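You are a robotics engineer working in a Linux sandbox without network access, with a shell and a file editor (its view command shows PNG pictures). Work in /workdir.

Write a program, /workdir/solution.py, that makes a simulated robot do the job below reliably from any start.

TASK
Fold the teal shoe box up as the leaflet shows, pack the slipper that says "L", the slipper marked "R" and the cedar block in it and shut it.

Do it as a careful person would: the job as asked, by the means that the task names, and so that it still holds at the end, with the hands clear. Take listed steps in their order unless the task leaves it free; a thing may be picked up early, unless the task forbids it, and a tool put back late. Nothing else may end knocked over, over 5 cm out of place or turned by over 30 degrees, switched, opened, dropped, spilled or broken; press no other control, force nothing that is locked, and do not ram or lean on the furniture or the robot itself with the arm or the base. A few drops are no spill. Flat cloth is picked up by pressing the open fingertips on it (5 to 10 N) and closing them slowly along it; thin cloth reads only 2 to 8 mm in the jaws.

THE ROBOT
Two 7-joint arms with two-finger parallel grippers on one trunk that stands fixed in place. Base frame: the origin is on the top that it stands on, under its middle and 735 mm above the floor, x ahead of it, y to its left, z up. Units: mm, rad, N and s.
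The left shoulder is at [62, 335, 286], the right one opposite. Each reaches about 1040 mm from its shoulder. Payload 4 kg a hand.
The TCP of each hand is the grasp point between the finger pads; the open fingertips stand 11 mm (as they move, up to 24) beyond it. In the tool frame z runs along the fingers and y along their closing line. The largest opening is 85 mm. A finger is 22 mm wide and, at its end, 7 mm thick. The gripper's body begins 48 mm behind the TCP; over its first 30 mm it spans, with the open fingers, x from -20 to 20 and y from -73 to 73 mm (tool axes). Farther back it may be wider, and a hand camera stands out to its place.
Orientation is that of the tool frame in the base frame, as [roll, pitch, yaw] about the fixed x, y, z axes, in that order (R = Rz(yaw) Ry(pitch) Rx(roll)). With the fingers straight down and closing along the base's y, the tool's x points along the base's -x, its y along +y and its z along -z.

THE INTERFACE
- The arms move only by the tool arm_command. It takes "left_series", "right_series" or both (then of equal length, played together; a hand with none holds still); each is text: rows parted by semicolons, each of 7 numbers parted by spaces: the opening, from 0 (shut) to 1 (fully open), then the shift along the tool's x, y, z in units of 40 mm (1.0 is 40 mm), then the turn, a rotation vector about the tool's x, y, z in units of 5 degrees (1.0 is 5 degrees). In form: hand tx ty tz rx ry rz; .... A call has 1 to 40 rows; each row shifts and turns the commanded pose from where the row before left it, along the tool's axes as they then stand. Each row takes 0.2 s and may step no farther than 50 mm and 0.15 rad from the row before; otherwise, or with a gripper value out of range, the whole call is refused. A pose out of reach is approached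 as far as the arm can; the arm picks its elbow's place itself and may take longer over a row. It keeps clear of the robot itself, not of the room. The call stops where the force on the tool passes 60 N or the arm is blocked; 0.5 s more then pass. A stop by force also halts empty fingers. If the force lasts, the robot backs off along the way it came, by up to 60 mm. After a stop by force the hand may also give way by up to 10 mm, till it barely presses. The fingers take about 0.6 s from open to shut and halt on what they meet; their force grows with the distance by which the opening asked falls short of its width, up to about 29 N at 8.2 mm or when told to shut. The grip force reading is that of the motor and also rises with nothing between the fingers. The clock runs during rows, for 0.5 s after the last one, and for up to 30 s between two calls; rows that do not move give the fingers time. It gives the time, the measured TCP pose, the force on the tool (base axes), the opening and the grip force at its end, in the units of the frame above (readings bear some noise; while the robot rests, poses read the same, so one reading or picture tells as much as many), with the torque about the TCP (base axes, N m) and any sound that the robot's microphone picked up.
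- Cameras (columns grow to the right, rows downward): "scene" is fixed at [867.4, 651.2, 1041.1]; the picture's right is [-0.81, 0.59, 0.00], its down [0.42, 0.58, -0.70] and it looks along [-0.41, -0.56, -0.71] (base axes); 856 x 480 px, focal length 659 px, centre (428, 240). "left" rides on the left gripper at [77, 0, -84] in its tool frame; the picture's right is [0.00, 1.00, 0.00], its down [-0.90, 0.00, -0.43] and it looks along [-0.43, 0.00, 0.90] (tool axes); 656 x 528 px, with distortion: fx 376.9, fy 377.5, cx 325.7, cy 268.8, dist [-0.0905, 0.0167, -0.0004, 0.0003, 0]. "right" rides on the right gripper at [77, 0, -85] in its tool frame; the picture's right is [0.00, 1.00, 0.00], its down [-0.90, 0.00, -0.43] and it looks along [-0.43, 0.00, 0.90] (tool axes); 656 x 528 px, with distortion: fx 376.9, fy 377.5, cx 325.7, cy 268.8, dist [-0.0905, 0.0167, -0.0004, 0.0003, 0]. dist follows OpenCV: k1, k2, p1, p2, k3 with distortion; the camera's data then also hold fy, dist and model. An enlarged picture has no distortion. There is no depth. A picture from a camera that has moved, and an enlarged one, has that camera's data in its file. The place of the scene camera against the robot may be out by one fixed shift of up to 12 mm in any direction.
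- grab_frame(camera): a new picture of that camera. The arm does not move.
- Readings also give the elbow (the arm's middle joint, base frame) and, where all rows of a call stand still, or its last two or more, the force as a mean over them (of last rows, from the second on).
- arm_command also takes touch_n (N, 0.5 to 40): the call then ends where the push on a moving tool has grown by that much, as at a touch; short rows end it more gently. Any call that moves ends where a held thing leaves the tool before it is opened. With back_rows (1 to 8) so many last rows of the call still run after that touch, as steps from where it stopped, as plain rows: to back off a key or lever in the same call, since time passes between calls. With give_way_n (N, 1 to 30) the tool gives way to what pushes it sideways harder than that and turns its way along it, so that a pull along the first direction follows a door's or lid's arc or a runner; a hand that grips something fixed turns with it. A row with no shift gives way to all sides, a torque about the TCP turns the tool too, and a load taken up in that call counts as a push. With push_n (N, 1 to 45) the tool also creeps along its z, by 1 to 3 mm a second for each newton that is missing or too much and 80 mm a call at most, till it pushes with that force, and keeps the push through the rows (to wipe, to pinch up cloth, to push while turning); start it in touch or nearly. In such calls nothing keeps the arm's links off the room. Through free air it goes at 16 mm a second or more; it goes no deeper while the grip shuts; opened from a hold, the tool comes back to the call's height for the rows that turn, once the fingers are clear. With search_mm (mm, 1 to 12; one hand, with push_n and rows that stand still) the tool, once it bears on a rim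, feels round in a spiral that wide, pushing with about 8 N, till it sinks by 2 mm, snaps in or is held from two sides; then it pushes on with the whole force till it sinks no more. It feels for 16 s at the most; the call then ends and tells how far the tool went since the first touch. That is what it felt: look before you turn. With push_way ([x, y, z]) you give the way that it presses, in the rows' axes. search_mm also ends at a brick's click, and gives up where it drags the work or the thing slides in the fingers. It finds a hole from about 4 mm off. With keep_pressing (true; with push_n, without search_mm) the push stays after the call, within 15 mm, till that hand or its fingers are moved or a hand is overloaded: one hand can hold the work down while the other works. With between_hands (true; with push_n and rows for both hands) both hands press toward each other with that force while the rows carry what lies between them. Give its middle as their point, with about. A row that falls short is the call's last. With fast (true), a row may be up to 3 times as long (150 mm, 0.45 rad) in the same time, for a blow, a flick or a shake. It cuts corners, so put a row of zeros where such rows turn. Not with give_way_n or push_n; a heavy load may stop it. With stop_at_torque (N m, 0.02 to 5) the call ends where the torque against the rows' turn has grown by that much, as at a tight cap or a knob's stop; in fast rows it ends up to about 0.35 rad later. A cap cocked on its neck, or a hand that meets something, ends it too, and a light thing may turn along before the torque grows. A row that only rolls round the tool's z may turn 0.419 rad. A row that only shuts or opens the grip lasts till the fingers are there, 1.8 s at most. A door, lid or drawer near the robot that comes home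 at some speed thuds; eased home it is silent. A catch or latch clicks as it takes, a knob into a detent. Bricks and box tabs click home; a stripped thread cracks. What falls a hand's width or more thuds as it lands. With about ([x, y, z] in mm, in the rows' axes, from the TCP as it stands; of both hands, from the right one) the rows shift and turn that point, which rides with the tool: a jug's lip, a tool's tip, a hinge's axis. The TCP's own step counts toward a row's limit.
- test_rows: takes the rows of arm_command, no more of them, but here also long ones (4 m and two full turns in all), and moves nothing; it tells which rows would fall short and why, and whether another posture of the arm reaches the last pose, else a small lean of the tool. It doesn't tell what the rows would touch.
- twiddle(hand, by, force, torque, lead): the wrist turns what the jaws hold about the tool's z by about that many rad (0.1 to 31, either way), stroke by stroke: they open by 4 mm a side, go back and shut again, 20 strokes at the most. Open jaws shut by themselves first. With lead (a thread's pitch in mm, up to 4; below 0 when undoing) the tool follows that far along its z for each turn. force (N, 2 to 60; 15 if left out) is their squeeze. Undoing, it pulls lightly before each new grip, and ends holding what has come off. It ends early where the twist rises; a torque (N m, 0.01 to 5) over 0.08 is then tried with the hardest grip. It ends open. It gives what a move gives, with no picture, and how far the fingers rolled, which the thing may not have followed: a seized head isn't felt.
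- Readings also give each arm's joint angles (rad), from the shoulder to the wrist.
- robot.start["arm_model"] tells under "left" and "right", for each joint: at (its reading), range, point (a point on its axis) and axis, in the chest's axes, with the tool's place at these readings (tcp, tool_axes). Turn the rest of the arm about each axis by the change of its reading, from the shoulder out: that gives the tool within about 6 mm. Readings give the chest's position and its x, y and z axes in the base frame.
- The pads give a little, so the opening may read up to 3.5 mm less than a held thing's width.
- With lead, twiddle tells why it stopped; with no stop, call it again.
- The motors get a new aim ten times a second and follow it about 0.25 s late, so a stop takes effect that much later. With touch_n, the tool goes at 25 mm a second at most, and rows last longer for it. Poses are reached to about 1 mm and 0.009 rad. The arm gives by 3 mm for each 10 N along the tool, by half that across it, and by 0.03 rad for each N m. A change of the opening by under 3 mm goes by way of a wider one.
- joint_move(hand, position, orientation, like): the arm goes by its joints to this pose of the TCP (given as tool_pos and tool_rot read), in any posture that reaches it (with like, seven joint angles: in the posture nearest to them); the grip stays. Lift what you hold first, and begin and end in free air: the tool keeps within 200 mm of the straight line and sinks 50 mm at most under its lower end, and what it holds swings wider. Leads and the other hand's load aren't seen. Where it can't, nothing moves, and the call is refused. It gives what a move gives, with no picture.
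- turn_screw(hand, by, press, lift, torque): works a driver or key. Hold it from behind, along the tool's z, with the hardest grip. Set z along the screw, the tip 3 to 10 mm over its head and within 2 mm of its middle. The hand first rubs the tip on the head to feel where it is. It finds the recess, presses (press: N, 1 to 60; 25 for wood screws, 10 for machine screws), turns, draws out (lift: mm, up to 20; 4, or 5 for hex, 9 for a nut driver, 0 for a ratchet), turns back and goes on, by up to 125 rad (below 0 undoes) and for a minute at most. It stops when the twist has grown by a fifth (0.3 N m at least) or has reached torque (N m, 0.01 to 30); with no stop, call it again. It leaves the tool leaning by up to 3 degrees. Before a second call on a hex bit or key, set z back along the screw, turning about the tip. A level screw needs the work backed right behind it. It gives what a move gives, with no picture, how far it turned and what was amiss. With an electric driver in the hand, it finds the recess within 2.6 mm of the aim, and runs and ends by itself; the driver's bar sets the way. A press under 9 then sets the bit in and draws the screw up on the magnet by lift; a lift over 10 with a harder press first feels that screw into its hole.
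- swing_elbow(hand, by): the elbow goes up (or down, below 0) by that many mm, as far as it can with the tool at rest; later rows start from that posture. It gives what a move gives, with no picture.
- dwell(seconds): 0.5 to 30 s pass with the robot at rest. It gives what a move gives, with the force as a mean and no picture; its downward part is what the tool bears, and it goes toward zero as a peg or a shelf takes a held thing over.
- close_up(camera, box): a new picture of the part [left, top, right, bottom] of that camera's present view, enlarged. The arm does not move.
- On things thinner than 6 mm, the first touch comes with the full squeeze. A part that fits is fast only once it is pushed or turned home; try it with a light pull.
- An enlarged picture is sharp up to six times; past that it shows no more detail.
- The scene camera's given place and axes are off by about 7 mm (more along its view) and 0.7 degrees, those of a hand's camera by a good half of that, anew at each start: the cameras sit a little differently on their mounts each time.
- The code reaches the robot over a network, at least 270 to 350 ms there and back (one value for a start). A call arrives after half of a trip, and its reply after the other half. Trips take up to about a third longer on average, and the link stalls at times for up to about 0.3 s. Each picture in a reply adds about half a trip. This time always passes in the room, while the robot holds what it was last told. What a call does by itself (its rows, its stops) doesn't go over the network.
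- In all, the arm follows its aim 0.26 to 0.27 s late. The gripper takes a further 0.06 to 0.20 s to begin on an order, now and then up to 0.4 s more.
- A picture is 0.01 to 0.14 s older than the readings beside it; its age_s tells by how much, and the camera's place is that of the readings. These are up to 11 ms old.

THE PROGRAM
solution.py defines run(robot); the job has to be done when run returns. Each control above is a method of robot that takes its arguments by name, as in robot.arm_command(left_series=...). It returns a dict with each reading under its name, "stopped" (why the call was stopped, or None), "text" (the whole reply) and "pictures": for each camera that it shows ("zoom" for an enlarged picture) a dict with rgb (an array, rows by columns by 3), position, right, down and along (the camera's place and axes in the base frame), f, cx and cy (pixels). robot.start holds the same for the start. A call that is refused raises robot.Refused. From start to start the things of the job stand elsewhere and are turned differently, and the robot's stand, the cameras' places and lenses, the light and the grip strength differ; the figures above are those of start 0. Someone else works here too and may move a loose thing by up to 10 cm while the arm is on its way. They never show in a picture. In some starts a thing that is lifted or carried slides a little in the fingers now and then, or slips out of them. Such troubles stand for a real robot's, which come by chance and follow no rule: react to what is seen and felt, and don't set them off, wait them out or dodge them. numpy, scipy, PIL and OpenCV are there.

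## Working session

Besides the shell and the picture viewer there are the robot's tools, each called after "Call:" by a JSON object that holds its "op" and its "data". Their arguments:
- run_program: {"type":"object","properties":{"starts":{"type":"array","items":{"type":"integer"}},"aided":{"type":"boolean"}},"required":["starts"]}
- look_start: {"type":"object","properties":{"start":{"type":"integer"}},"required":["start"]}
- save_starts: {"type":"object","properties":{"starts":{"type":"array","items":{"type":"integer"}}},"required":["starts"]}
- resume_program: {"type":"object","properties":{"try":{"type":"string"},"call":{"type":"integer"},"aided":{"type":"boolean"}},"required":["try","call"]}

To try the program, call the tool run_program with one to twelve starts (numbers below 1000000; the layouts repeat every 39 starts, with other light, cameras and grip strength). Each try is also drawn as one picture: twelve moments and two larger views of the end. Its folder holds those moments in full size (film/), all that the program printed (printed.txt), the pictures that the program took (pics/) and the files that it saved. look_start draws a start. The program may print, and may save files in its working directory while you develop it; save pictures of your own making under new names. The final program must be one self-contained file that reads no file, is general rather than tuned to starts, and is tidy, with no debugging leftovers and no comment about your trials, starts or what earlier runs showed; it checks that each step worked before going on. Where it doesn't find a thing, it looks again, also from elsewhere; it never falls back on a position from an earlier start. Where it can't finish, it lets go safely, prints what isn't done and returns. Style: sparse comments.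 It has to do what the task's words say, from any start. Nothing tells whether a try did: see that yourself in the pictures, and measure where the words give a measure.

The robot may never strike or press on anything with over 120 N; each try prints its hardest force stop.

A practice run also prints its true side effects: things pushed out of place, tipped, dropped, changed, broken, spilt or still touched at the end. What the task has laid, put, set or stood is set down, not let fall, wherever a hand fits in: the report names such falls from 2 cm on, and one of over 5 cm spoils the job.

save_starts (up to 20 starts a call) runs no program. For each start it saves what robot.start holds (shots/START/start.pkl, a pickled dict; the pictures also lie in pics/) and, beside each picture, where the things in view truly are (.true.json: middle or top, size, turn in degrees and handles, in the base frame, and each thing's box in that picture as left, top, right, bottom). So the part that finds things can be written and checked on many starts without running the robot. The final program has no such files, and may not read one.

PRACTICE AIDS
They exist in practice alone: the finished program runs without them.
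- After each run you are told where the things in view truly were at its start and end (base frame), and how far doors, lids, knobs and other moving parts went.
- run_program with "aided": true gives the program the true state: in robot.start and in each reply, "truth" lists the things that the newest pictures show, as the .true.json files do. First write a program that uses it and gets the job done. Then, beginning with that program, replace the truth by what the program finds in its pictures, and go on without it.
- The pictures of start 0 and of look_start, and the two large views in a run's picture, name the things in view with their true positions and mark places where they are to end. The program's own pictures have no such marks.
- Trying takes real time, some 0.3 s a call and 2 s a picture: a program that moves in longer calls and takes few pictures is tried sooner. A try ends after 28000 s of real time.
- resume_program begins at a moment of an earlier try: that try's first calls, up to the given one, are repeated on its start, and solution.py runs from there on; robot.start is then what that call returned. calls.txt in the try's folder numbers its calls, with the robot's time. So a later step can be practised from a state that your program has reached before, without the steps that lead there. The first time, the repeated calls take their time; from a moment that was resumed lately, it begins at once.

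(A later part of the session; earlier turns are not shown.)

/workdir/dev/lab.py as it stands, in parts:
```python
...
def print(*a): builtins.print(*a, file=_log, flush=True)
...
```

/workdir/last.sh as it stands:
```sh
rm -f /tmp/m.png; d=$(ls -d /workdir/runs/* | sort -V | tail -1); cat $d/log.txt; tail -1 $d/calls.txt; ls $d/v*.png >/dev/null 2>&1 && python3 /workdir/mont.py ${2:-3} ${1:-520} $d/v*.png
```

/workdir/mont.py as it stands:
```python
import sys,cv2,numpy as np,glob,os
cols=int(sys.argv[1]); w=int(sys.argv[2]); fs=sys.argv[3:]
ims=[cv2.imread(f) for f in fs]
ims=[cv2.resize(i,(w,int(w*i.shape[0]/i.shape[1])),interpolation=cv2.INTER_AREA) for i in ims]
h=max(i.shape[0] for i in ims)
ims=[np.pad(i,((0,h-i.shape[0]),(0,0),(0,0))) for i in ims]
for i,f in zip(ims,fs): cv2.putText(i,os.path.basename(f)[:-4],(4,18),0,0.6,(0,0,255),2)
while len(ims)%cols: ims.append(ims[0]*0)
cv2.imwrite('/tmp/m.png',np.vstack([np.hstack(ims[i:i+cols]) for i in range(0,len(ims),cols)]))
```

Call:
{"op": "resume_program", "data": {"try": "042_start14", "call": 229, "aided": true}}

```text
start 14: the program ran to its end; ended at 607 s after 25 calls; force stops 0; side effects: none; picture: runs/043_start14/film.png
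truly, at the start (base frame, mm): teal shoe box middle [280.0, -57.0, 2.0], turned 103.0 degrees; slipper middle [218.0, 381.0, 25.0], turned 21.0 degrees; teal shoe box inside top [276.0, -58.0, 3.0], turned 103.0 degrees; slipper middle [250.0, 293.0, 25.0], turned 18.0 degrees; cedar block middle [361.0, 383.0, 17.0], turned -66.0 degrees; teal shoe box right front ear middle [356.0, 103.0, 2.0], turned to -0.0 degrees (shut 90.0, open 0.0); teal shoe box front wall middle [388.0, -32.0, 2.0], turned to 0.0 degrees (shut 90.0, open 0.0); teal shoe box right outer wall middle [248.0, 84.0, 2.0], turned to 0.0 degrees (shut 90.0, open 0.0); teal shoe box right wall top middle [239.0, 123.0, 2.0], turned to 0.0 degrees (shut 90.0, open 0.0); teal shoe box right inner wall middle [230.0, 162.0, 2.0], turned to 0.0 degrees (shut 90.0, open 0.0); teal shoe box left front ear middle [418.0, -168.0, 2.0], turned to -0.0 degrees (shut 90.0, open 0.0); teal shoe box right back ear middle [143.0, 54.0, 2.0], turned to 0.0 degrees (shut 90.0, open 0.0); teal shoe box back wall middle [172.0, -82.0, 2.0], turned to -0.0 degrees (shut 90.0, open 0.0); teal shoe box left outer wall middle [313.0, -198.0, 2.0], turned to 0.0 degrees (shut 90.0, open 0.0); teal shoe box left wall top middle [322.0, -237.0, 2.0], turned to 0.0 degrees (shut 90.0, open 0.0); teal shoe box left back ear middle [205.0, -217.0, 2.0], turned to 0.0 degrees (shut 90.0, open 0.0)
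truly, at the end (base frame, mm): teal shoe box middle [324.0, -31.0, 2.0], turned 90.0 degrees; slipper middle [296.0, -29.0, 20.0], turned 90.0 degrees; teal shoe box inside top [320.0, -31.0, 3.0], turned 90.0 degrees; slipper middle [362.0, -31.0, 20.0], turned -90.0 degrees; cedar block middle [297.0, -73.0, 19.0], turned 90.0 degrees; white work board middle [276.0, 352.0, 4.0], turned -70.0 degrees; teal shoe box left wall top middle [324.0, -136.0, 75.0], turned to 82.5 degrees (shut 90.0, open 0.0); teal shoe box left front ear middle [364.0, -136.0, 37.0], turned to 89.6 degrees (shut 90.0, open 0.0); teal shoe box left outer wall middle [324.0, -139.0, 38.0], turned to 89.7 degrees (shut 90.0, open 0.0); teal shoe box left lid wing middle [320.0, -129.0, 47.0], turned to 88.2 degrees (shut 90.0, open 0.0); teal shoe box left inner wall middle [324.0, -133.0, 39.0], turned to 97.8 degrees (shut 90.0, open 0.0); teal shoe box left back ear middle [282.0, -136.0, 39.0], turned to 89.6 degrees (shut 90.0, open 0.0); teal shoe box right wall top middle [324.0, 74.0, 74.0], turned to 94.7 degrees (shut 90.0, open 0.0); teal shoe box right outer wall middle [324.0, 78.0, 38.0], turned to 89.6 degrees (shut 90.0, open 0.0); teal shoe box right front ear middle [364.0, 74.0, 37.0], turned to 89.6 degrees (shut 90.0, open 0.0); teal shoe box right lid wing middle [319.0, 67.0, 47.0], turned to 89.1 degrees (shut 90.0, open 0.0)
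truly, parts that move: teal shoe box right front ear turns from 90 (shut) to 0 (open) degrees: -0 at the start, -0 to 89.6 on the way, 89.6 at the end; teal shoe box front wall turns from 90 (shut) to 0 (open) degrees: 0 at the start, 0 to 90 on the way, 89.9 at the end; teal shoe box right outer wall turns from 90 (shut) to 0 (open) degrees: 0 at the start, 0 to 89.7 on the way, 89.6 at the end; teal shoe box right wall top turns from 90 (shut) to 0 (open) degrees: 0 at the start, 0 to 94.7 on the way, 94.7 at the end; teal shoe box right inner wall turns from 90 (shut) to 0 (open) degrees: 0 at the start, 0 to 86.4 on the way, 84.7 at the end; teal shoe box left front ear turns from 90 (shut) to 0 (open) degrees: -0 at the start, -0 to 89.6 on the way, 89.6 at the end; teal shoe box right back ear turns from 90 (shut) to 0 (open) degrees: 0 at the start, 0 to 89.6 on the way, 89.6 at the end; teal shoe box back wall turns from 90 (shut) to 0 (open) degrees: -0 at the start, -0 to 86 on the way, 85.9 at the end
```

```bash
cd /workdir && sh last.sh 400 4 | sed -E 's/Fo \[[^]]*\]//'
```

```text
3 back tip [-90.4  25.1  55.4] g0.1 F [-0.8  0.   0.1]  box [324, -31, 2] a0 t0 bw=86 lbe=90 llw=88 lwt=86 l=49 rbe=90 riw=85 rlw=88 row=90 rwt=95 tf=40
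4 s2 tip [ 19.   25.5 130.1] g60.9 F [ 3.7 -0.9  2. ]  box [323, -31, 2] a0 t0 fw=90 l=58 rfe=90 tf=112
6 s3 tip [30.3 25.1 93. ] g61.7 F [ 1.1 -0.3  3.6]  box [323, -31, 2] a0 t0 llw=89 l=74 rlw=89 tf=108
8 s4 tip [ 41.8   0.6 173.9] g85.7 F [-0.5 -0.4 -0.2]  box [324, -31, 2] a0 t0 tf=98
10 s5 tip [ 41.7   0.7 160.3] g0.0 F [ 0.5  0.2 -0.1]  box [324, -31, 2] a0 t0 
   >> 11 arm_command ["stopped in row 22 (left hand): the force on the tool changed by as much as was asked; the commanded pose now lies on the row's line, as far along as the tool got"]
stopped in row 22 (left hand): the force on the tool changed by as much as was asked; the commanded pose now lies on the row's line, as far along as the tool got
11 pressed tip [42.5  0.8 85.8] g0.0 F [0.2 0.3 1.9]  box [324, -31, 2] a0 t0 llw=88 lwt=83 l=89 tf=90
12 pushed tip [43.3  0.5 82.8] g0.0 F [-0.6  2.8  7.4]  box [324, -31, 2] a0 t0 lfe=90 l=90 tf=88
23 False tip [ 57.4 430.8 300.5] g0.0 F [ 0.3  0.9 -0.1]  box [324, -31, 2] a0 t0 liw=98 low=90 lwt=82 l=93 tf=86
25 end tip [ 56.4 430.8 300.5] g0.0 F [ 0.3  0.9 -0.1]  box [324, -31, 2] a0 t0 
['', 'slipper', 'inside', 'slipper', 'cedar block', 'white work board', 'left wall top', 'left front ear', 'left outer wall', 'left lid wing', 'left inner wall', 'left back ear', 'right wall top', 'right outer wall', 'right front ear', 'right lid wing']
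254 607.0 s close_up
```

View /tmp/m.png

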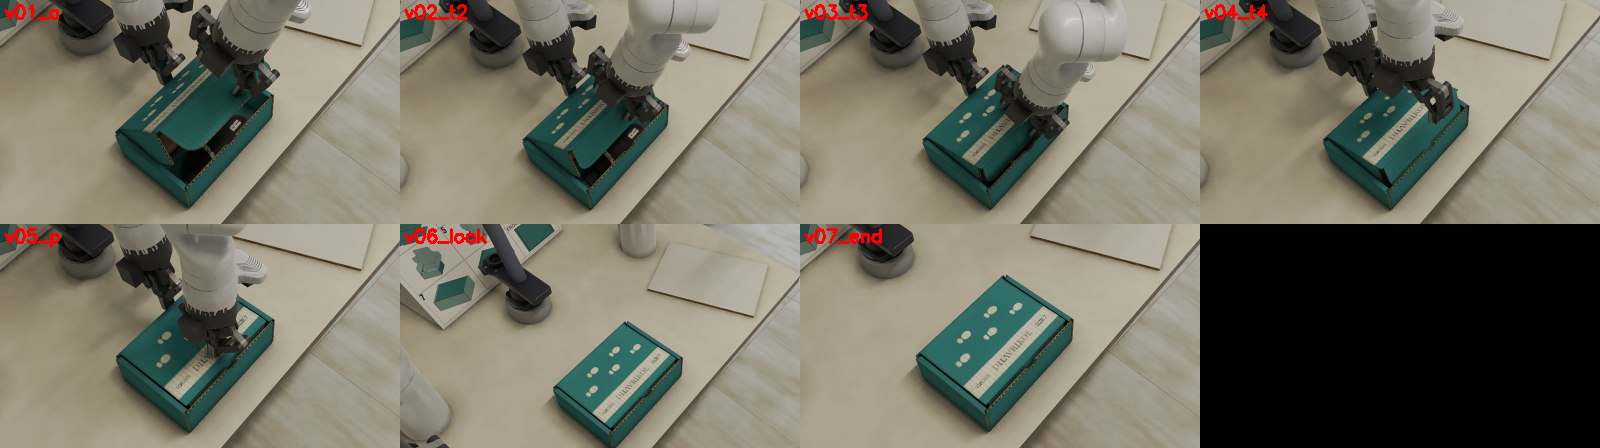

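```bash
cd /workdir
cat top.py; python3 - <<'EOF'
import json,glob
for s in range(39):
    T={}
    for f in glob.glob(f'/workdir/shots/{s}/pics/*.true.json'):
        for t in json.load(open(f))['things']: T[t['name']]=t
    b=T.get('teal shoe box'); w=T.get('white work board'); c=json.load(open(f'/workdir/shots/{s}/pics/000_scene.json'))['position']
    g=lambda t,d=0:'%4d %4d %4d'%(*t['centre'][:2],t['yaw']-d) if t else '      -       '
    print('%2d'%s,g(b,90),'|',g(w),'|',[int(v) for v in c], end='\n' if s%2 else '   ||  ')
EOF
```

```text
import json,cv2,numpy as np,sys
from rect import proj
ims=[]
for s in map(int,sys.argv[1:]):
    f=f'shots/{s}/pics/000_scene'; c=json.load(open(f+'.json')); im=cv2.imread(f+'.png')
    k=5
    xs,ys=np.meshgrid(np.arange(-50,700,k),np.arange(-950,950,k),indexing='ij')
    u,v=proj(c,np.stack([xs,ys,xs*0],-1)); o=cv2.remap(im,np.float32(u),np.float32(v),cv2.INTER_AREA)
    for x in range(0,700,100):
        for y in range(-900,950,100): cv2.circle(o,((y+950)//k,(x+50)//k),1 if x%500==0 or y%500==0 else 0,(0,0,255),-1)
    cv2.putText(o,str(s),(3,14),0,.5,(0,255,255),2); ims.append(o)
while len(ims)%5: ims.append(ims[0]*0)
cv2.imwrite('/tmp/m.png',np.vstack([np.hstack(ims[i:i+5]) for i in range(0,len(ims),5)]))
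 0  363 -275    8 |  298  192 -149 | [867, 651, 1041]   ||   1  216  119   32 |  265  519 -111 | [590, 455, 1418]
 2  270  136   -6 |  157  607  109 | [371, 1072, 738]   ||   3  355 -311   -1 |  329  248    2 | [1023, 709, 1498]
 4  256  116   19 |  234  570 -165 | [555, -283, 843]   ||   5  336  134   29 |       -        | [1112, 1335, 1213]
 6  340  126    1 |  230  559   44 | [753, -203, 747]   ||   7  371 -261    7 |  327  186  -60 | [1209, 882, 1188]
 8  299  -83   -9 |  291  373   87 | [485, 44, 1454]   ||   9  295 -249   29 |  296  251 -118 | [854, 717, 1018]
10  273 -207  -19 |  282  215 -112 | [934, 626, 1475]   ||  11  313 -247  -18 |  301  284  -86 | [865, 552, 1159]
12  318 -258    9 |  327  234  -74 | [837, 458, 1220]   ||  13  281 -198   51 |  301  233   19 | [581, 237, 1384]
14  280  -57   13 |       -        | [697, -350, 871]   ||  15  305 -294  -13 |  307  205 -130 | [896, 1159, 1065]
16  365 -222   20 |  319  208  -37 | [970, 1162, 1079]   ||  17  198   70   11 |  187  567  -24 | [522, 87, 1395]
18  227 -268   11 |  288  261  162 | [1375, 1404, 1330]   ||  19  294 -143   -5 |  276  313   18 | [416, 276, 1028]
20  246 -138   19 |  276  284 -162 | [554, 26, 1404]   ||  21  267 -248   31 |  289  214  -11 | [644, 843, 989]
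22  258   83   20 |   97  585  102 | [680, 833, 743]   ||  23  279  217   -3 |  258  578  -78 | [366, 239, 1060]
24  286   60  -20 |  242  548   25 | [522, -290, 891]   ||  25  325  164    1 |  185  611  172 | [615, 928, 813]
26  326  125  -16 |  174  600  121 | [640, 863, 755]   ||  27  326 -142   -6 |  288  322   83 | [548, 697, 713]
28  294 -246  -15 |  344  250  -36 | [440, 713, 735]   ||  29  319 -151   10 |  260  304  -19 | [732, 205, 1422]
30  354 -176   28 |  375  239 -179 | [1254, 853, 1225]   ||  31  377 -202  -14 |  245  185   -9 | [593, 1292, 1030]
32  300  171    1 |  235  524  -75 | [712, -301, 681]   ||  33  270  160   14 |  186  592 -164 | [734, 766, 782]
34  331 -258   28 |  308  198 -176 | [717, -592, 852]   ||  35  329 -294  -21 |  291  177  123 | [813, 721, 1482]
36  154  124 -170 |  246 -356 -171 | [-847, -1146, 1039]   ||  37  321 -252   24 |  322  294  -77 | [871, 467, 1228]
38  231  126  -20 |  218  544 -107 | [468, 438, 1083]   ||  
```

```bash
cd /workdir && ls && ls src dev runs | head -120 && wc -l src/*.py dev/*.py
```

```text
chk.py
dev
fitk.py
last.sh
log.txt
mk.sh
mont.py
off.py
pics
rect.py
runs
shots
solution.py
src
start0
tab.py
top.py
trace.txt
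dev:
base.py
e1.py
e2.py
e3.py
e4.py
e5.py
e6.py
e7.py
e8.py
e9.py
kin.py
lab.py
ops.py
ops2.py
ops_old.py
start0.py

runs:
003_start17
004_start6
005_start0
006_start6
007_start6
008_start6
009_start34
010_start34
011_start6
012_start14
013_start14
014_start14
015_start14
016_start14
017_start14
018_start14
019_start14
020_start14
021_start14
022_start14
023_start14
024_start14
025_start14
026_start14
027_start14
028_start14
029_start14
030_start14
031_start14
032_start14
033_start14
034_start14
035_start14
036_start14
037_start14
038_start14
039_start14
040_start14
041_start14
042_start14
043_start14

src:
a_core.py
b_arm.py
c_blank.py
e_plan.py
  133 src/a_core.py
  196 src/b_arm.py
   53 src/c_blank.py
   48 src/e_plan.py
  136 dev/base.py
   31 dev/e1.py
   17 dev/e2.py
   24 dev/e3.py
   22 dev/e4.py
   37 dev/e5.py
    7 dev/e6.py
    6 dev/e7.py
    2 dev/e8.py
    8 dev/e9.py
   30 dev/kin.py
   75 dev/lab.py
  225 dev/ops.py
  215 dev/ops2.py
  237 dev/ops_old.py
    1 dev/start0.py
 1503 total
```

```bash
cd /workdir && cat src/a_core.py src/b_arm.py
```

```text
"""Folds the shoe box, packs the two slippers and the cedar block, and shuts the lid."""
import itertools
import re
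from collections import namedtuple

import cv2
import numpy as np
from scipy.optimize import least_squares
from scipy.spatial.transform import Rotation

EX, EY, EZ = np.eye(3)
HANDS = ('left', 'right')
SIDES = (1, -1)
STROKE = 85.0

Pose = namedtuple('Pose', 'p R gap')


class Failed(Exception):
    pass


# ---------------------------------------------------------------- geometry

def vec(*values):
    return np.array(values, float)


def unit(v):
    return np.asarray(v, float) / np.linalg.norm(v)


def cos(deg):
    return np.cos(np.radians(deg))


def sin(deg):
    return np.sin(np.radians(deg))


def bearing(v):
    return float(np.degrees(np.arctan2(v[1], v[0])))


def wrap(deg):
    return (deg + 180) % 360 - 180


def turn(axis, deg):
    return Rotation.from_rotvec(np.asarray(axis) * np.radians(deg)).as_matrix()


def rotvec(R):
    return Rotation.from_matrix(R).as_rotvec()


def other(hand):
    return HANDS[hand == 'left']


def tip_length(gap):
    return np.interp(gap, np.linspace(0, STROKE, 5), [24.5, 24.3, 22.3, 18, 11])


def attitude(camera, lean=0, toward=0):
    """Fingers down with the camera at that bearing, then the wrist leant toward another bearing."""
    return turn(turn(EZ, toward) @ EY, lean) @ turn(EZ, camera) @ np.diag([1.0, -1, -1])


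def tip_at(point, R, gap=0, offset=(0, 0, 0)):
    """The pose that puts the fingertips' middle, or a point offset from it, on this point."""
    return Pose(point - R @ (offset + EZ * tip_length(gap)), R, gap)


def tip_of(pose):
    return pose.p + pose.R[:, 2] * tip_length(pose.gap)


def moved(pose, by=(0, 0, 0), gap=None):
    return Pose(pose.p + by, pose.R, pose.gap if gap is None else gap)


def raised(pose, height):
    return moved(pose, EZ * (height - tip_of(pose)[2]))


def steps_between(a, b, step, swing):
    angle = np.arccos(np.clip(((a.R * b.R).sum() - 1) / 2, -1, 1))
    far = max(np.linalg.norm(b.p - a.p) / step, angle / swing)
    return max(1, int(np.ceil(far - 1e-6)))


def blend(a, b, n):
    spin = rotvec(a.R.T @ b.R)
    return [Pose(a.p + (b.p - a.p) * t, a.R @ Rotation.from_rotvec(spin * t).as_matrix(), b.gap)
            for t in np.arange(1, n + 1) / n]


def densify(path, step, swing):
    return path[:1] + [pose for a, b in zip(path, path[1:]) for pose in blend(a, b, steps_between(a, b, step, swing))]


def sketch(path):
    """The path in a few evenly spread poses."""
    kept = path[:1]
    for pose in densify(path, 30, 0.12):
        if steps_between(kept[-1], pose, 45, 0.2) > 1:
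            kept.append(pose)
    return kept + path[-1:]


class Place:
    """Where a thing stands on the table; maps its own frame to the base frame."""

    def __init__(self, x, y, angle):
        self.c, self.angle, self.R = vec(x, y, 0), float(angle), turn(EZ, angle)

    def __call__(self, what):
        if isinstance(what, Pose):
            return Pose(self(what.p), self.R @ what.R, what.gap)
        if isinstance(what, list):
            return [self(item) for item in what]
        return what @ self.R.T + self.c

    def local(self, what):
        if isinstance(what, Pose):
            return Pose(self.local(what.p), self.R.T @ what.R, what.gap)
        return (what - self.c) @ self.R

    def apart(self, place):
        return np.linalg.norm(place.c - self.c) + 2 * abs(wrap(place.angle - self.angle))


# ---------------------------------------------------------------- arms

# Balls (x, y, z, radius) in the tool frame that cover the hand, its camera and the wrist.
HAND_BALLS = np.array([
    [0, 0, -112, 46], [70, 0, -100, 30], [0, 38, -66, 25], [0, -38, -66, 25],
    [0, 0, -170, 45], [0, 0, -240, 45], [0, 0, -309, 55],
    [0, 20, -40, 20], [0, -20, -40, 20], [0, 0, -12, 15], [0, 0, 12, 13]], float)
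LINK_RADII = vec(55, 55, 60, 50, 48, 48, 48)
RADII = np.r_[LINK_RADII, HAND_BALLS[:, 3]]
BULKY = len(RADII) - 4
WRIST = 309.5


class Arm:
    """Kinematics of one arm, worked out for many postures at once."""

    def __init__(self, start, hand):
        model, chest = start['arm_model'][hand], np.array(start['chest position'])
        self.at, self.range = np.array(model['at']), np.array(model['range'])
        self.points = np.array(model['point']) + chest
        self.axes = np.array([unit(a) for a in model['axis']])
        self.cross = np.array([np.cross(np.eye(3), a) for a in self.axes])
        self.tcp = np.array(model['tcp']) + chest
        self.tool = Rotation.from_matrix(np.array(model['tool_axes']).T).as_matrix()
        self.shoulder = vec(*self.points[0, :2], self.points[1, 2])

    def forward(self, q):
        d = (q - self.at)[:, :, None, None]
        joints = np.eye(3) + np.sin(d) * self.cross + (1 - np.cos(d)) * (self.cross @ self.cross)
        R, shift = np.eye(3), np.zeros(3)
        points, axes = np.empty((2, len(q), 7, 3))
        for i in range(7):
            points[:, i], axes[:, i] = R @ self.points[i] + shift, R @ self.axes[i]
            R = R @ joints[:, i]
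            shift = points[:, i] - R @ self.points[i]
        return R @ self.tcp + shift, R @ self.tool, points, axes

    def inverse(self, q, p, R, rounds):
        for _ in range(rounds):
            tcp, tool, points, axes = self.forward(q)
            twist = 0.5 * np.cross(tool, R, axis=1).sum(2)
            error = np.hstack([(p - tcp) / 300, twist])
            J = np.concatenate([np.cross(axes, tcp[:, None] - points) / 300, axes], 2)
            step = (J @ np.linalg.solve(J.transpose(0, 2, 1) @ J + 1e-4 * np.eye(6), error[..., None]))[..., 0]
            q = q + step / np.maximum(1, np.abs(step).max(1, keepdims=True) / 0.4)
        return q, np.abs(error).max(1)

    def balls(self, q):
        tcp, tool, points, _ = self.forward(q)
        shoulder, elbow, wrist = points[:, [1]], points[:, [3]], points[:, [5]]
        upper = shoulder + (elbow - shoulder) * vec(0.55, 0.78, 1)[:, None]
        lower = elbow + (wrist - elbow) * vec(0.2, 0.4, 0.6, 0.8)[:, None]
        return np.concatenate([upper, lower, tcp[:, None] + HAND_BALLS[:, :3] @ tool.transpose(0, 2, 1)], 1)

    def in_reach(self, path):
        far = [np.linalg.norm(pose.p - WRIST * pose.R[:, 2] - self.shoulder) for pose in path]
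        return min(far) > 250 and max(far) < 730

    def follow(self, q, paths):
        """For each start posture and path: its slack to the joint limits (rad), its balls and its last posture."""
        slack, balls = np.full(len(q), 9.0), []
        for i in range(max(map(len, paths))):
            poses = [path[min(i, len(path) - 1)] for path in paths]
            q, error = self.inverse(q, np.array([a.p for a in poses]), np.array([a.R for a in poses]), 4)
            balls.append(self.balls(q))
            room = np.minimum(q - self.range[:, 0], self.range[:, 1] - q)
            room[:, 3] = np.minimum(2 * room[:, 3], 0.6 * (q[:, 3] - 0.2))
            elbow = (balls[-1][:, 2, 2] - 250) / 400
            slack = np.minimum.reduce([slack, room.min(1), elbow, np.where(error > 0.01, -1, 9)])
        return slack, np.stack(balls, 1), q

    def postures(self, paths):
        """The best elbow-up posture to begin each path in, with its slack and its balls."""
        seeds = []
        for path, swivel in itertools.product(paths, (0, -0.6, 0.6)):
            reach = path[0].p - WRIST * path[0].R[:, 2] - self.shoulder
            seeds.append([np.radians(bearing(reach)) * self.axes[0, 2] + 0.8 * swivel, 0.5, swivel, 1.7, 0, 0.9, 0])
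        q, tries = np.array(seeds), [path for path in paths for _ in range(3)]
        p, R = np.array([path[0].p for path in tries]), np.array([path[0].R for path in tries])
        off = self.forward(q)[1].transpose(0, 2, 1) @ R
        q[:, 6] = np.arctan2(off[:, 1, 0] - off[:, 0, 1], off[:, 0, 0] + off[:, 1, 1]) * (self.axes[6] @ self.tool[:, 2])
        q = (self.inverse(q, p, R, 12)[0] + np.pi) % (2 * np.pi) - np.pi
        slack, balls, _ = self.follow(q, tries)
        merit = np.minimum(slack, 0.4) + balls[:, 0, 2, 2] / 2000
        best = merit.reshape(-1, 3).argmax(1) + 3 * np.arange(len(paths))
        return q[best], slack[best], balls[best]


def clearance(balls, radii, others, other_radii):
    """Least gap between two sets of balls."""
    a, b = balls.reshape(-1, 3), others.reshape(-1, 3)
    far = np.sqrt(np.maximum((a * a).sum(1)[:, None] + (b * b).sum(1) - 2 * a @ b.T, 0))
    return (far - np.resize(radii, len(a))[:, None] - np.resize(other_radii, len(b))).min()


class Rig:
    """Moves the arms through absolute poses and keeps the latest readings."""

    def __init__(self, robot):
        self.robot = robot
        self.arm = {hand: Arm(robot.start, hand) for hand in HANDS}
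        self.pose, self.force, self.joints = {}, {}, {}
        self.read(robot.start)
        self.aim = {hand: moved(pose, gap=min(pose.gap, STROKE)) for hand, pose in self.pose.items()}
        self.unsure = set(HANDS)

    def read(self, reply):
        for hand in HANDS:
            R = Rotation.from_euler('xyz', reply[hand + '_tool_rot']).as_matrix()
            self.pose[hand] = Pose(vec(*reply[hand + '_tool_pos']), R, reply[hand + '_width'])
            self.force[hand] = vec(*reply[hand + '_contact_force'])
            self.joints[hand] = vec(*reply[hand + '_joint angles'])
        return reply

    def picture(self, camera):
        return self.robot.grab_frame(camera=camera)['pictures'][camera]

    def play(self, paths, step=40, swing=0.13, carrying=False, **options):
        """Runs each hand through its poses, in step with the other; returns why it stopped short, or None."""
        rows = {hand: [self.aim[hand]] for hand in paths}
        for i in range(max(map(len, paths.values()))):
            goal = {hand: path[min(i, len(path) - 1)] for hand, path in paths.items()}
            n = max(steps_between(rows[hand][-1], goal[hand], step, swing) for hand in paths)
            for hand in paths:
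                rows[hand] += blend(rows[hand][-1], goal[hand], n)
        series = {hand + '_series': '; '.join(map(self.row, poses, poses[1:41])) for hand, poses in rows.items()}
        stopped = self.read(self.robot.arm_command(**series, **options))['stopped']
        at_row = re.search(r'row (\d+)', stopped or '')
        done = min(int(at_row.group(1)) if at_row else 40, len(rows[hand]) - 1)
        for hand in paths:
            self.aim[hand] = self.aim_after(hand, rows[hand][done], stopped, options)
        if stopped and (carrying or 'left the tool' not in stopped):
            return stopped
        rest = {hand: poses[done + (not stopped):] for hand, poses in rows.items()}
        return self.play(rest, step, swing, carrying, **options) if rest[hand] else None

    @staticmethod
    def row(a, b):
        values = [b.gap / STROKE, *(a.R.T @ (b.p - a.p) / 40), *(np.degrees(rotvec(a.R.T @ b.R)) / 5)]
        return ' '.join(f'{v:.5f}' for v in values)

    def aim_after(self, hand, asked, stopped, options):
        pose = self.pose[hand]
        if stopped or 'push_n' in options:
            self.unsure.add(hand)
        if stopped:
            return moved(pose, gap=asked.gap)
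        if 'push_n' in options:
            way = asked.R @ options['push_way']
            give = 0.15 * (1 + options['push_way'][2] ** 2) * max(0, -self.force[hand] @ way)
            return moved(asked, way * ((pose.p - asked.p) @ way + give))
        return asked

    def move(self, hand, path, **options):
        return self.play({hand: path if isinstance(path, list) else [path]}, **options)

    def grip(self, hand, gap):
        self.move(hand, [moved(self.aim[hand], gap=gap)] * 2)
        return self.pose[hand].gap

    def push(self, hand, way, newtons, path=None, keep=False, **options):
        way = [float(v) for v in self.aim[hand].R.T @ way]
        return self.move(hand, path or [self.aim[hand]] * 5, push_n=newtons, push_way=way, keep_pressing=keep, **options)

    def route(self, hand, pose, posture):
        """A straight way to the pose on which the wrist winds as it must to end in that posture."""
        q, start = self.joints[hand], self.aim[hand].p
        n = int(max(np.abs(posture - q).max() / 0.35, np.linalg.norm(pose.p - start) / 80)) + 1
        t = np.arange(1, n)[:, None] / n
        tools = self.arm[hand].forward(q + (posture - q) * t)[1]
        return [Pose(p, R, pose.gap) for p, R in zip(start + (pose.p - start) * t, tools)] + [pose]

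    def jump(self, hand, pose, posture):
        self.read(self.robot.joint_move(
            hand=hand, position=pose.p.tolist(), like=posture.tolist(),
            orientation=Rotation.from_matrix(pose.R).as_euler('xyz').tolist()))
        self.aim[hand] = moved(pose, gap=self.aim[hand].gap)
        self.unsure.discard(hand)

    def slack(self, hand, path):
        return self.arm[hand].follow(self.joints[hand][None], [densify([self.aim[hand]] + path, 80, 0.35)])[0][0]

    def enter(self, hand, path, posture):
        """Brings the hand to the start of the path, in a posture from which it can follow it."""
        route = self.route(hand, path[0], posture)
        if self.slack(hand, route) > 0:
            self.move(hand, route, step=48, swing=0.148)
        there = hand not in self.unsure and np.linalg.norm(self.pose[hand].p - path[0].p) < 6
        wanted = self.arm[hand].follow(posture[None], [densify(path, 80, 0.35)])[0][0]
        elbows = self.arm[hand].forward(np.array([self.joints[hand], posture]))[2][:, 3]
        if not there or np.linalg.norm(elbows[0] - elbows[1]) > 120 or self.slack(hand, path) < min(0.15, wanted - 0.03):
            self.jump(hand, path[0], posture)
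        if self.aim[hand].gap != path[0].gap:
            self.grip(hand, path[0].gap)
```

```bash
cd /workdir && cat src/c_blank.py src/e_plan.py dev/lab.py; cat mk.sh last.sh off.py
```

```text
# ---------------------------------------------------------------- the blank

# The box's frame: x toward the front wall, z up. Each panel has its parent, a point on its crease,
# the way it lies from that crease when flat, and its outline. Folding the box up turns each by +90 degrees.
HALF_DEPTH, HALF_WIDTH, HEIGHT, CARD = 74.0, 108.0, 73.0, 3.0
EAR_CREASE, WING_CREASE, LID_DEPTH, FLAP_DEPTH = 105.0, 97.5, 145.0, 70.0
Panel = namedtuple('Panel', 'parent pivot way outline')


def cut_blank():
    def mirrored(half):
        return half + [(x, -y) for x, y in half[::-1]]

    panels = {
        'base': (None, (0, 0), (1, 0), mirrored([(74, 108), (-74, 108)])),
        'front': ('base', (74, 0), (1, 0), mirrored([(136, 2), (139, 8), (147, 11), (147, 106), (74, 106)])),
        'back': ('base', (-74, 0), (-1, 0), mirrored([(-74, 106), (-147, 106)])),
        'lid': ('back', (-147, 0), (-1, 0), mirrored([(-147, 99), (-292, 99)])),
        'flap': ('lid', (-292, 0), (-1, 0), mirrored([(-292, 93), (-342, 93), (-356, 87), (-362, 73)]))}
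    ear = [(144, 105), (141, 150), (127, 175), (81, 175), (77, 171), (77, 105)]
    for s in SIDES:
        for name, parent, crease, outline in (
                ('front ear', 'front', 105, ear),
                ('back ear', 'back', 105, [(-x, y) for x, y in ear[::-1]]),
                ('outer', 'base', 108, [(75, 108), (75, 181), (-75, 181), (-75, 108)]),
                ('top', ('outer', s), 181, [(71, 181), (71, 188), (-71, 188), (-71, 181)]),
                ('inner', ('top', s), 188, [(70.5, 188), (68, 260), (53, 260), (52, 263), (26, 263), (25, 260), (-25, 260),
                                            (-26, 263), (-52, 263), (-53, 260), (-68, 260), (-70.5, 188)]),
                ('wing', 'lid', 97.5, [(-149, 97.5), (-155, 118), (-165, 130), (-178, 141), (-212, 161), (-263, 161),
                                       (-285, 100), (-285, 97.5)])):
            panels[name, s] = (parent, (0, s * crease), (0, s), [(x, s * y) for x, y in outline][::s])
    return {name: Panel(parent, vec(*pivot, CARD / 2), vec(*way, 0), np.array([(x, y, CARD / 2) for x, y in outline]))
            for name, (parent, pivot, way, outline) in panels.items()}


PANELS = cut_blank()


def fold(angles):
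    """Each panel's rotation and shift in the box's frame at these crease angles."""
    frames = {'base': (np.eye(3), np.zeros(3))}
    for name, panel in PANELS.items():
        if panel.parent:
            R, shift = frames[panel.parent]
            own = R @ turn(np.cross(panel.way, EZ), angles.get(name, 0))
            frames[name] = own, shift + (R - own) @ panel.pivot
    return frames


def outlines(angles):
    return {name: PANELS[name].outline @ R.T + shift for name, (R, shift) in fold(angles).items()}


# ---------------------------------------------------------------- planning

Choice = namedtuple('Choice', 'hand key strokes posture merit balls')
POST = np.array([[0, 0, z, 55 if z < 120 else 25] for z in range(30, 900, 30)], float)
GOOD = 0.2


class Planner:
    """Shares out the roles of a step between the hands. A role maps keys to lists of strokes that would serve."""

    def __init__(self, rig):
        self.rig = rig
        self.span = (-900, 900)

    def options(self, hand, role, place, obstacles):
        arm = self.rig.arm[hand]
        paths = {key: place(sum(strokes, [])) for key, strokes in role.items()}
        ranked = [(rank, key) for rank, key in enumerate(role) if arm.in_reach(paths[key])]
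        if not ranked:
            return []
        found = []
        postures = arm.postures([sketch(paths[key]) for _, key in ranked])
        for (rank, key), posture, slack, balls in zip(ranked, *postures):
            room = min(clearance(balls[:, :BULKY], RADII[:BULKY], obstacles[:, :3], obstacles[:, 3]),
                       (balls[..., 1] - RADII).min() - self.span[0], self.span[1] - (balls[..., 1] + RADII).max())
            travel = np.abs(posture - self.rig.joints[hand]).max()
            merit = min(slack, room / 80, 1.5 * GOOD) - 0.05 * rank / len(role) - 0.004 * travel
            found.append(Choice(hand, key, role[key], posture, merit, balls))
        return sorted(found, key=lambda choice: -choice.merit)

    def cast(self, roles, place, obstacles=POST, hands=HANDS):
        """The best merit, with a choice for each role."""
        best = (-9, None)
        for hand in hands:
            firsts = self.options(hand, roles[0], place, obstacles)
            if not firsts or firsts[0].merit < best[0]:
                continue
            if len(roles) == 1:
                best = (firsts[0].merit, firsts[:1])
                continue
            for a, b in itertools.product(firsts, self.options(other(hand), roles[1], place, obstacles)):
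                bonus = 0.05 * (a.merit + b.merit)
                if min(a.merit, b.merit) + bonus > best[0]:
                    merit = min(a.merit, b.merit, (clearance(a.balls, RADII, b.balls, RADII) - 10) / 80) + bonus
                    best = max(best, (merit, [a, b]), key=lambda found: found[0])
        return best


import builtins, time
_log = open('log.txt', 'w')
def print(*a): builtins.print(*a, file=_log, flush=True)
np.set_printoptions(precision=1, suppress=True, linewidth=200)
class Spy:
    def __init__(s, robot):
        s.r = robot; s.truth = {}; s.fresh = []; s.Refused = robot.Refused; s.n = 0; s.calls = 0
        s.start = dict(robot.start); s.note(s.start)
        if 'left_tool_pos' not in s.start: s.start.update(s.dwell(seconds=0.5))
        if 'arm_model' not in s.start: s.start.update(START0)
        s.scene = (robot.start.get('pictures') or {}).get('scene')
    def note(s, r):
        for t in r.get('truth') or []:
            n = t['name'].replace('teal shoe box', '').strip()
            if n != 'slipper': s.truth[n] = t
        if r.get('truth'):
            s.fresh = [t['name'].replace('teal shoe box', '').strip() for t in r['truth']]
            s.slippers = [t for t in r['truth'] if t['name'] == 'slipper']
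        return r
    def __getattr__(s, name):
        def call(**kw):
            r = s.note(getattr(s.r, name)(**kw)); s.calls += 1
            if name not in ('grab_frame', 'close_up'):
                ex = [l for l in r['text'].split('\n') if not re.match('(left|right)[_ ]|chest|clock|stops so', l)]
                if ex: print('   >>', s.calls, name, ex)
            return r
        return call
    def angles(s):
        if '' not in s.truth: return ''
        b = s.truth['']; now = {k: round(t['now']) for k, t in sorted(s.truth.items()) if 'now' in t}
        old = s.__dict__.get('old', {}); s.old = now
        return f"box {[int(x) for x in b['centre']]} a{b['yaw'] - 90:.0f} t{b['tilt']} " + ' '.join(''.join(w[0] for w in k.split()) + '=%d' % v for k, v in now.items() if v != old.get(k, 0))
    def place(s):
        b = s.truth['']; return Place(*b['centre'][:2], b['yaw'] - 90)
    def zoom(s, name, pt, half=190, cam='scene'):
        if cam == 'scene': p = s.scene = s.scene or s.grab_frame(camera='scene')['pictures']['scene']
        else: p = s.grab_frame(camera=cam)['pictures'][cam]
        d = np.asarray(pt) - p['position']; z = d @ p['along']
        u = p['cx'] + p['f'] * (d @ p['right']) / z; v = p['cy'] + p['f'] * (d @ p['down']) / z; k = half * p['f'] / z
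        H, W = p['rgb'].shape[:2]; s.n += 1
        r = s.close_up(camera=cam, box=[int(max(0, u - k)), int(max(0, v - k)), int(min(W, u + k)), int(min(H, v + k))])
        cv2.imwrite('v%02d_%s.png' % (s.n, name), r['pictures']['zoom']['rgb'][:, :, ::-1])
def setup(robot):
    global spy, r, pl, box
    spy = Spy(robot); r = Rig(spy); pl = Planner(r); box = spy.place()
    for h in HANDS:
        if r.aim[h].gap < 5: r.aim[h] = moved(r.aim[h], gap=0)
def setbox():
    global box
    box = spy.place()
def rep(n, h='left'):
    print(spy.calls, n, 'tip', box.local(tip_of(r.pose[h])), 'g%.1f' % r.pose[h].gap, 'F', r.force[h] @ box.R, 'Fo', r.force[other(h)] @ box.R, spy.angles())
def see(name, at=(0, 0, 70), half=190, cam='scene'): spy.zoom(name, box(vec(*at)), half, cam)
WORLD = Place(0, 0, 0)
def park(h, z=300):
    s = 1 if h == 'left' else -1
    role = {a: [[tip_at(vec(380, 400 * s, z), attitude(a), r.aim[h].gap)]] for a in (0, 90 * s, -90 * s)}
    c = pl.cast([role], WORLD, hands=[h])[1][0]; r.enter(h, c.strokes[0], c.posture)
def cast(*roles, hands=HANDS):
    t = time.time(); m, cs_ = pl.cast(roles, box, hands=hands)
    print('cast %.2f' % m, [(c.hand, c.key, round(float(c.merit), 2)) for c in cs_], '%.1fs' % (time.time() - t))
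    if len(cs_) == 1: park(other(cs_[0].hand))
    else:
        room = lambda c: clearance(c.balls[0], RADII, r.arm[other(c.hand)].balls(r.joints[other(c.hand)][None]), RADII)
        if max(map(room, cs_)) < 40: park(cs_[0].hand)
    for c in (cs_ if len(cs_) == 1 else sorted(cs_, key=lambda c: -room(c))): r.enter(c.hand, box(sum(c.strokes, [])), c.posture)
    return cs_
def mv(h, path, **kw): return r.move(h, box(path), **kw)
def up(h, z): return r.move(h, raised(r.aim[h], z))
def do(cs_, i, step=30, swing=0.13, **kw):
    cs_ = cs_ if isinstance(cs_, list) else [cs_]
    if r.play({c.hand: box(c.strokes[i]) for c in cs_}, step=step, swing=swing, **kw): see('stop'); raise Failed
    rep('s%d' % i, cs_[0].hand)
def solo(h, role):
    c = pl.cast([role], box, hands=[h])[1][0]; print('solo', h, c.key, '%.2f' % c.merit); r.enter(h, box(sum(c.strokes, [])), c.posture); return c
cd /workdir; cat src/a_core.py src/b_arm.py src/c_blank.py src/e_plan.py dev/start0.py dev/lab.py "$@" > solution.py
rm -f /tmp/m.png; d=$(ls -d /workdir/runs/* | sort -V | tail -1); cat $d/log.txt; tail -1 $d/calls.txt; ls $d/v*.png >/dev/null 2>&1 && python3 /workdir/mont.py ${2:-3} ${1:-520} $d/v*.png
exec(open('/workdir/chk.py').read()); exec(open('/workdir/dev/ops.py').read())
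np.set_printoptions(precision=1, suppress=True, linewidth=200)
class R0: start=pickle.load(open('/workdir/shots/0/start.pkl','rb'))
rig=Rig(R0); pl=Planner(rig)
```

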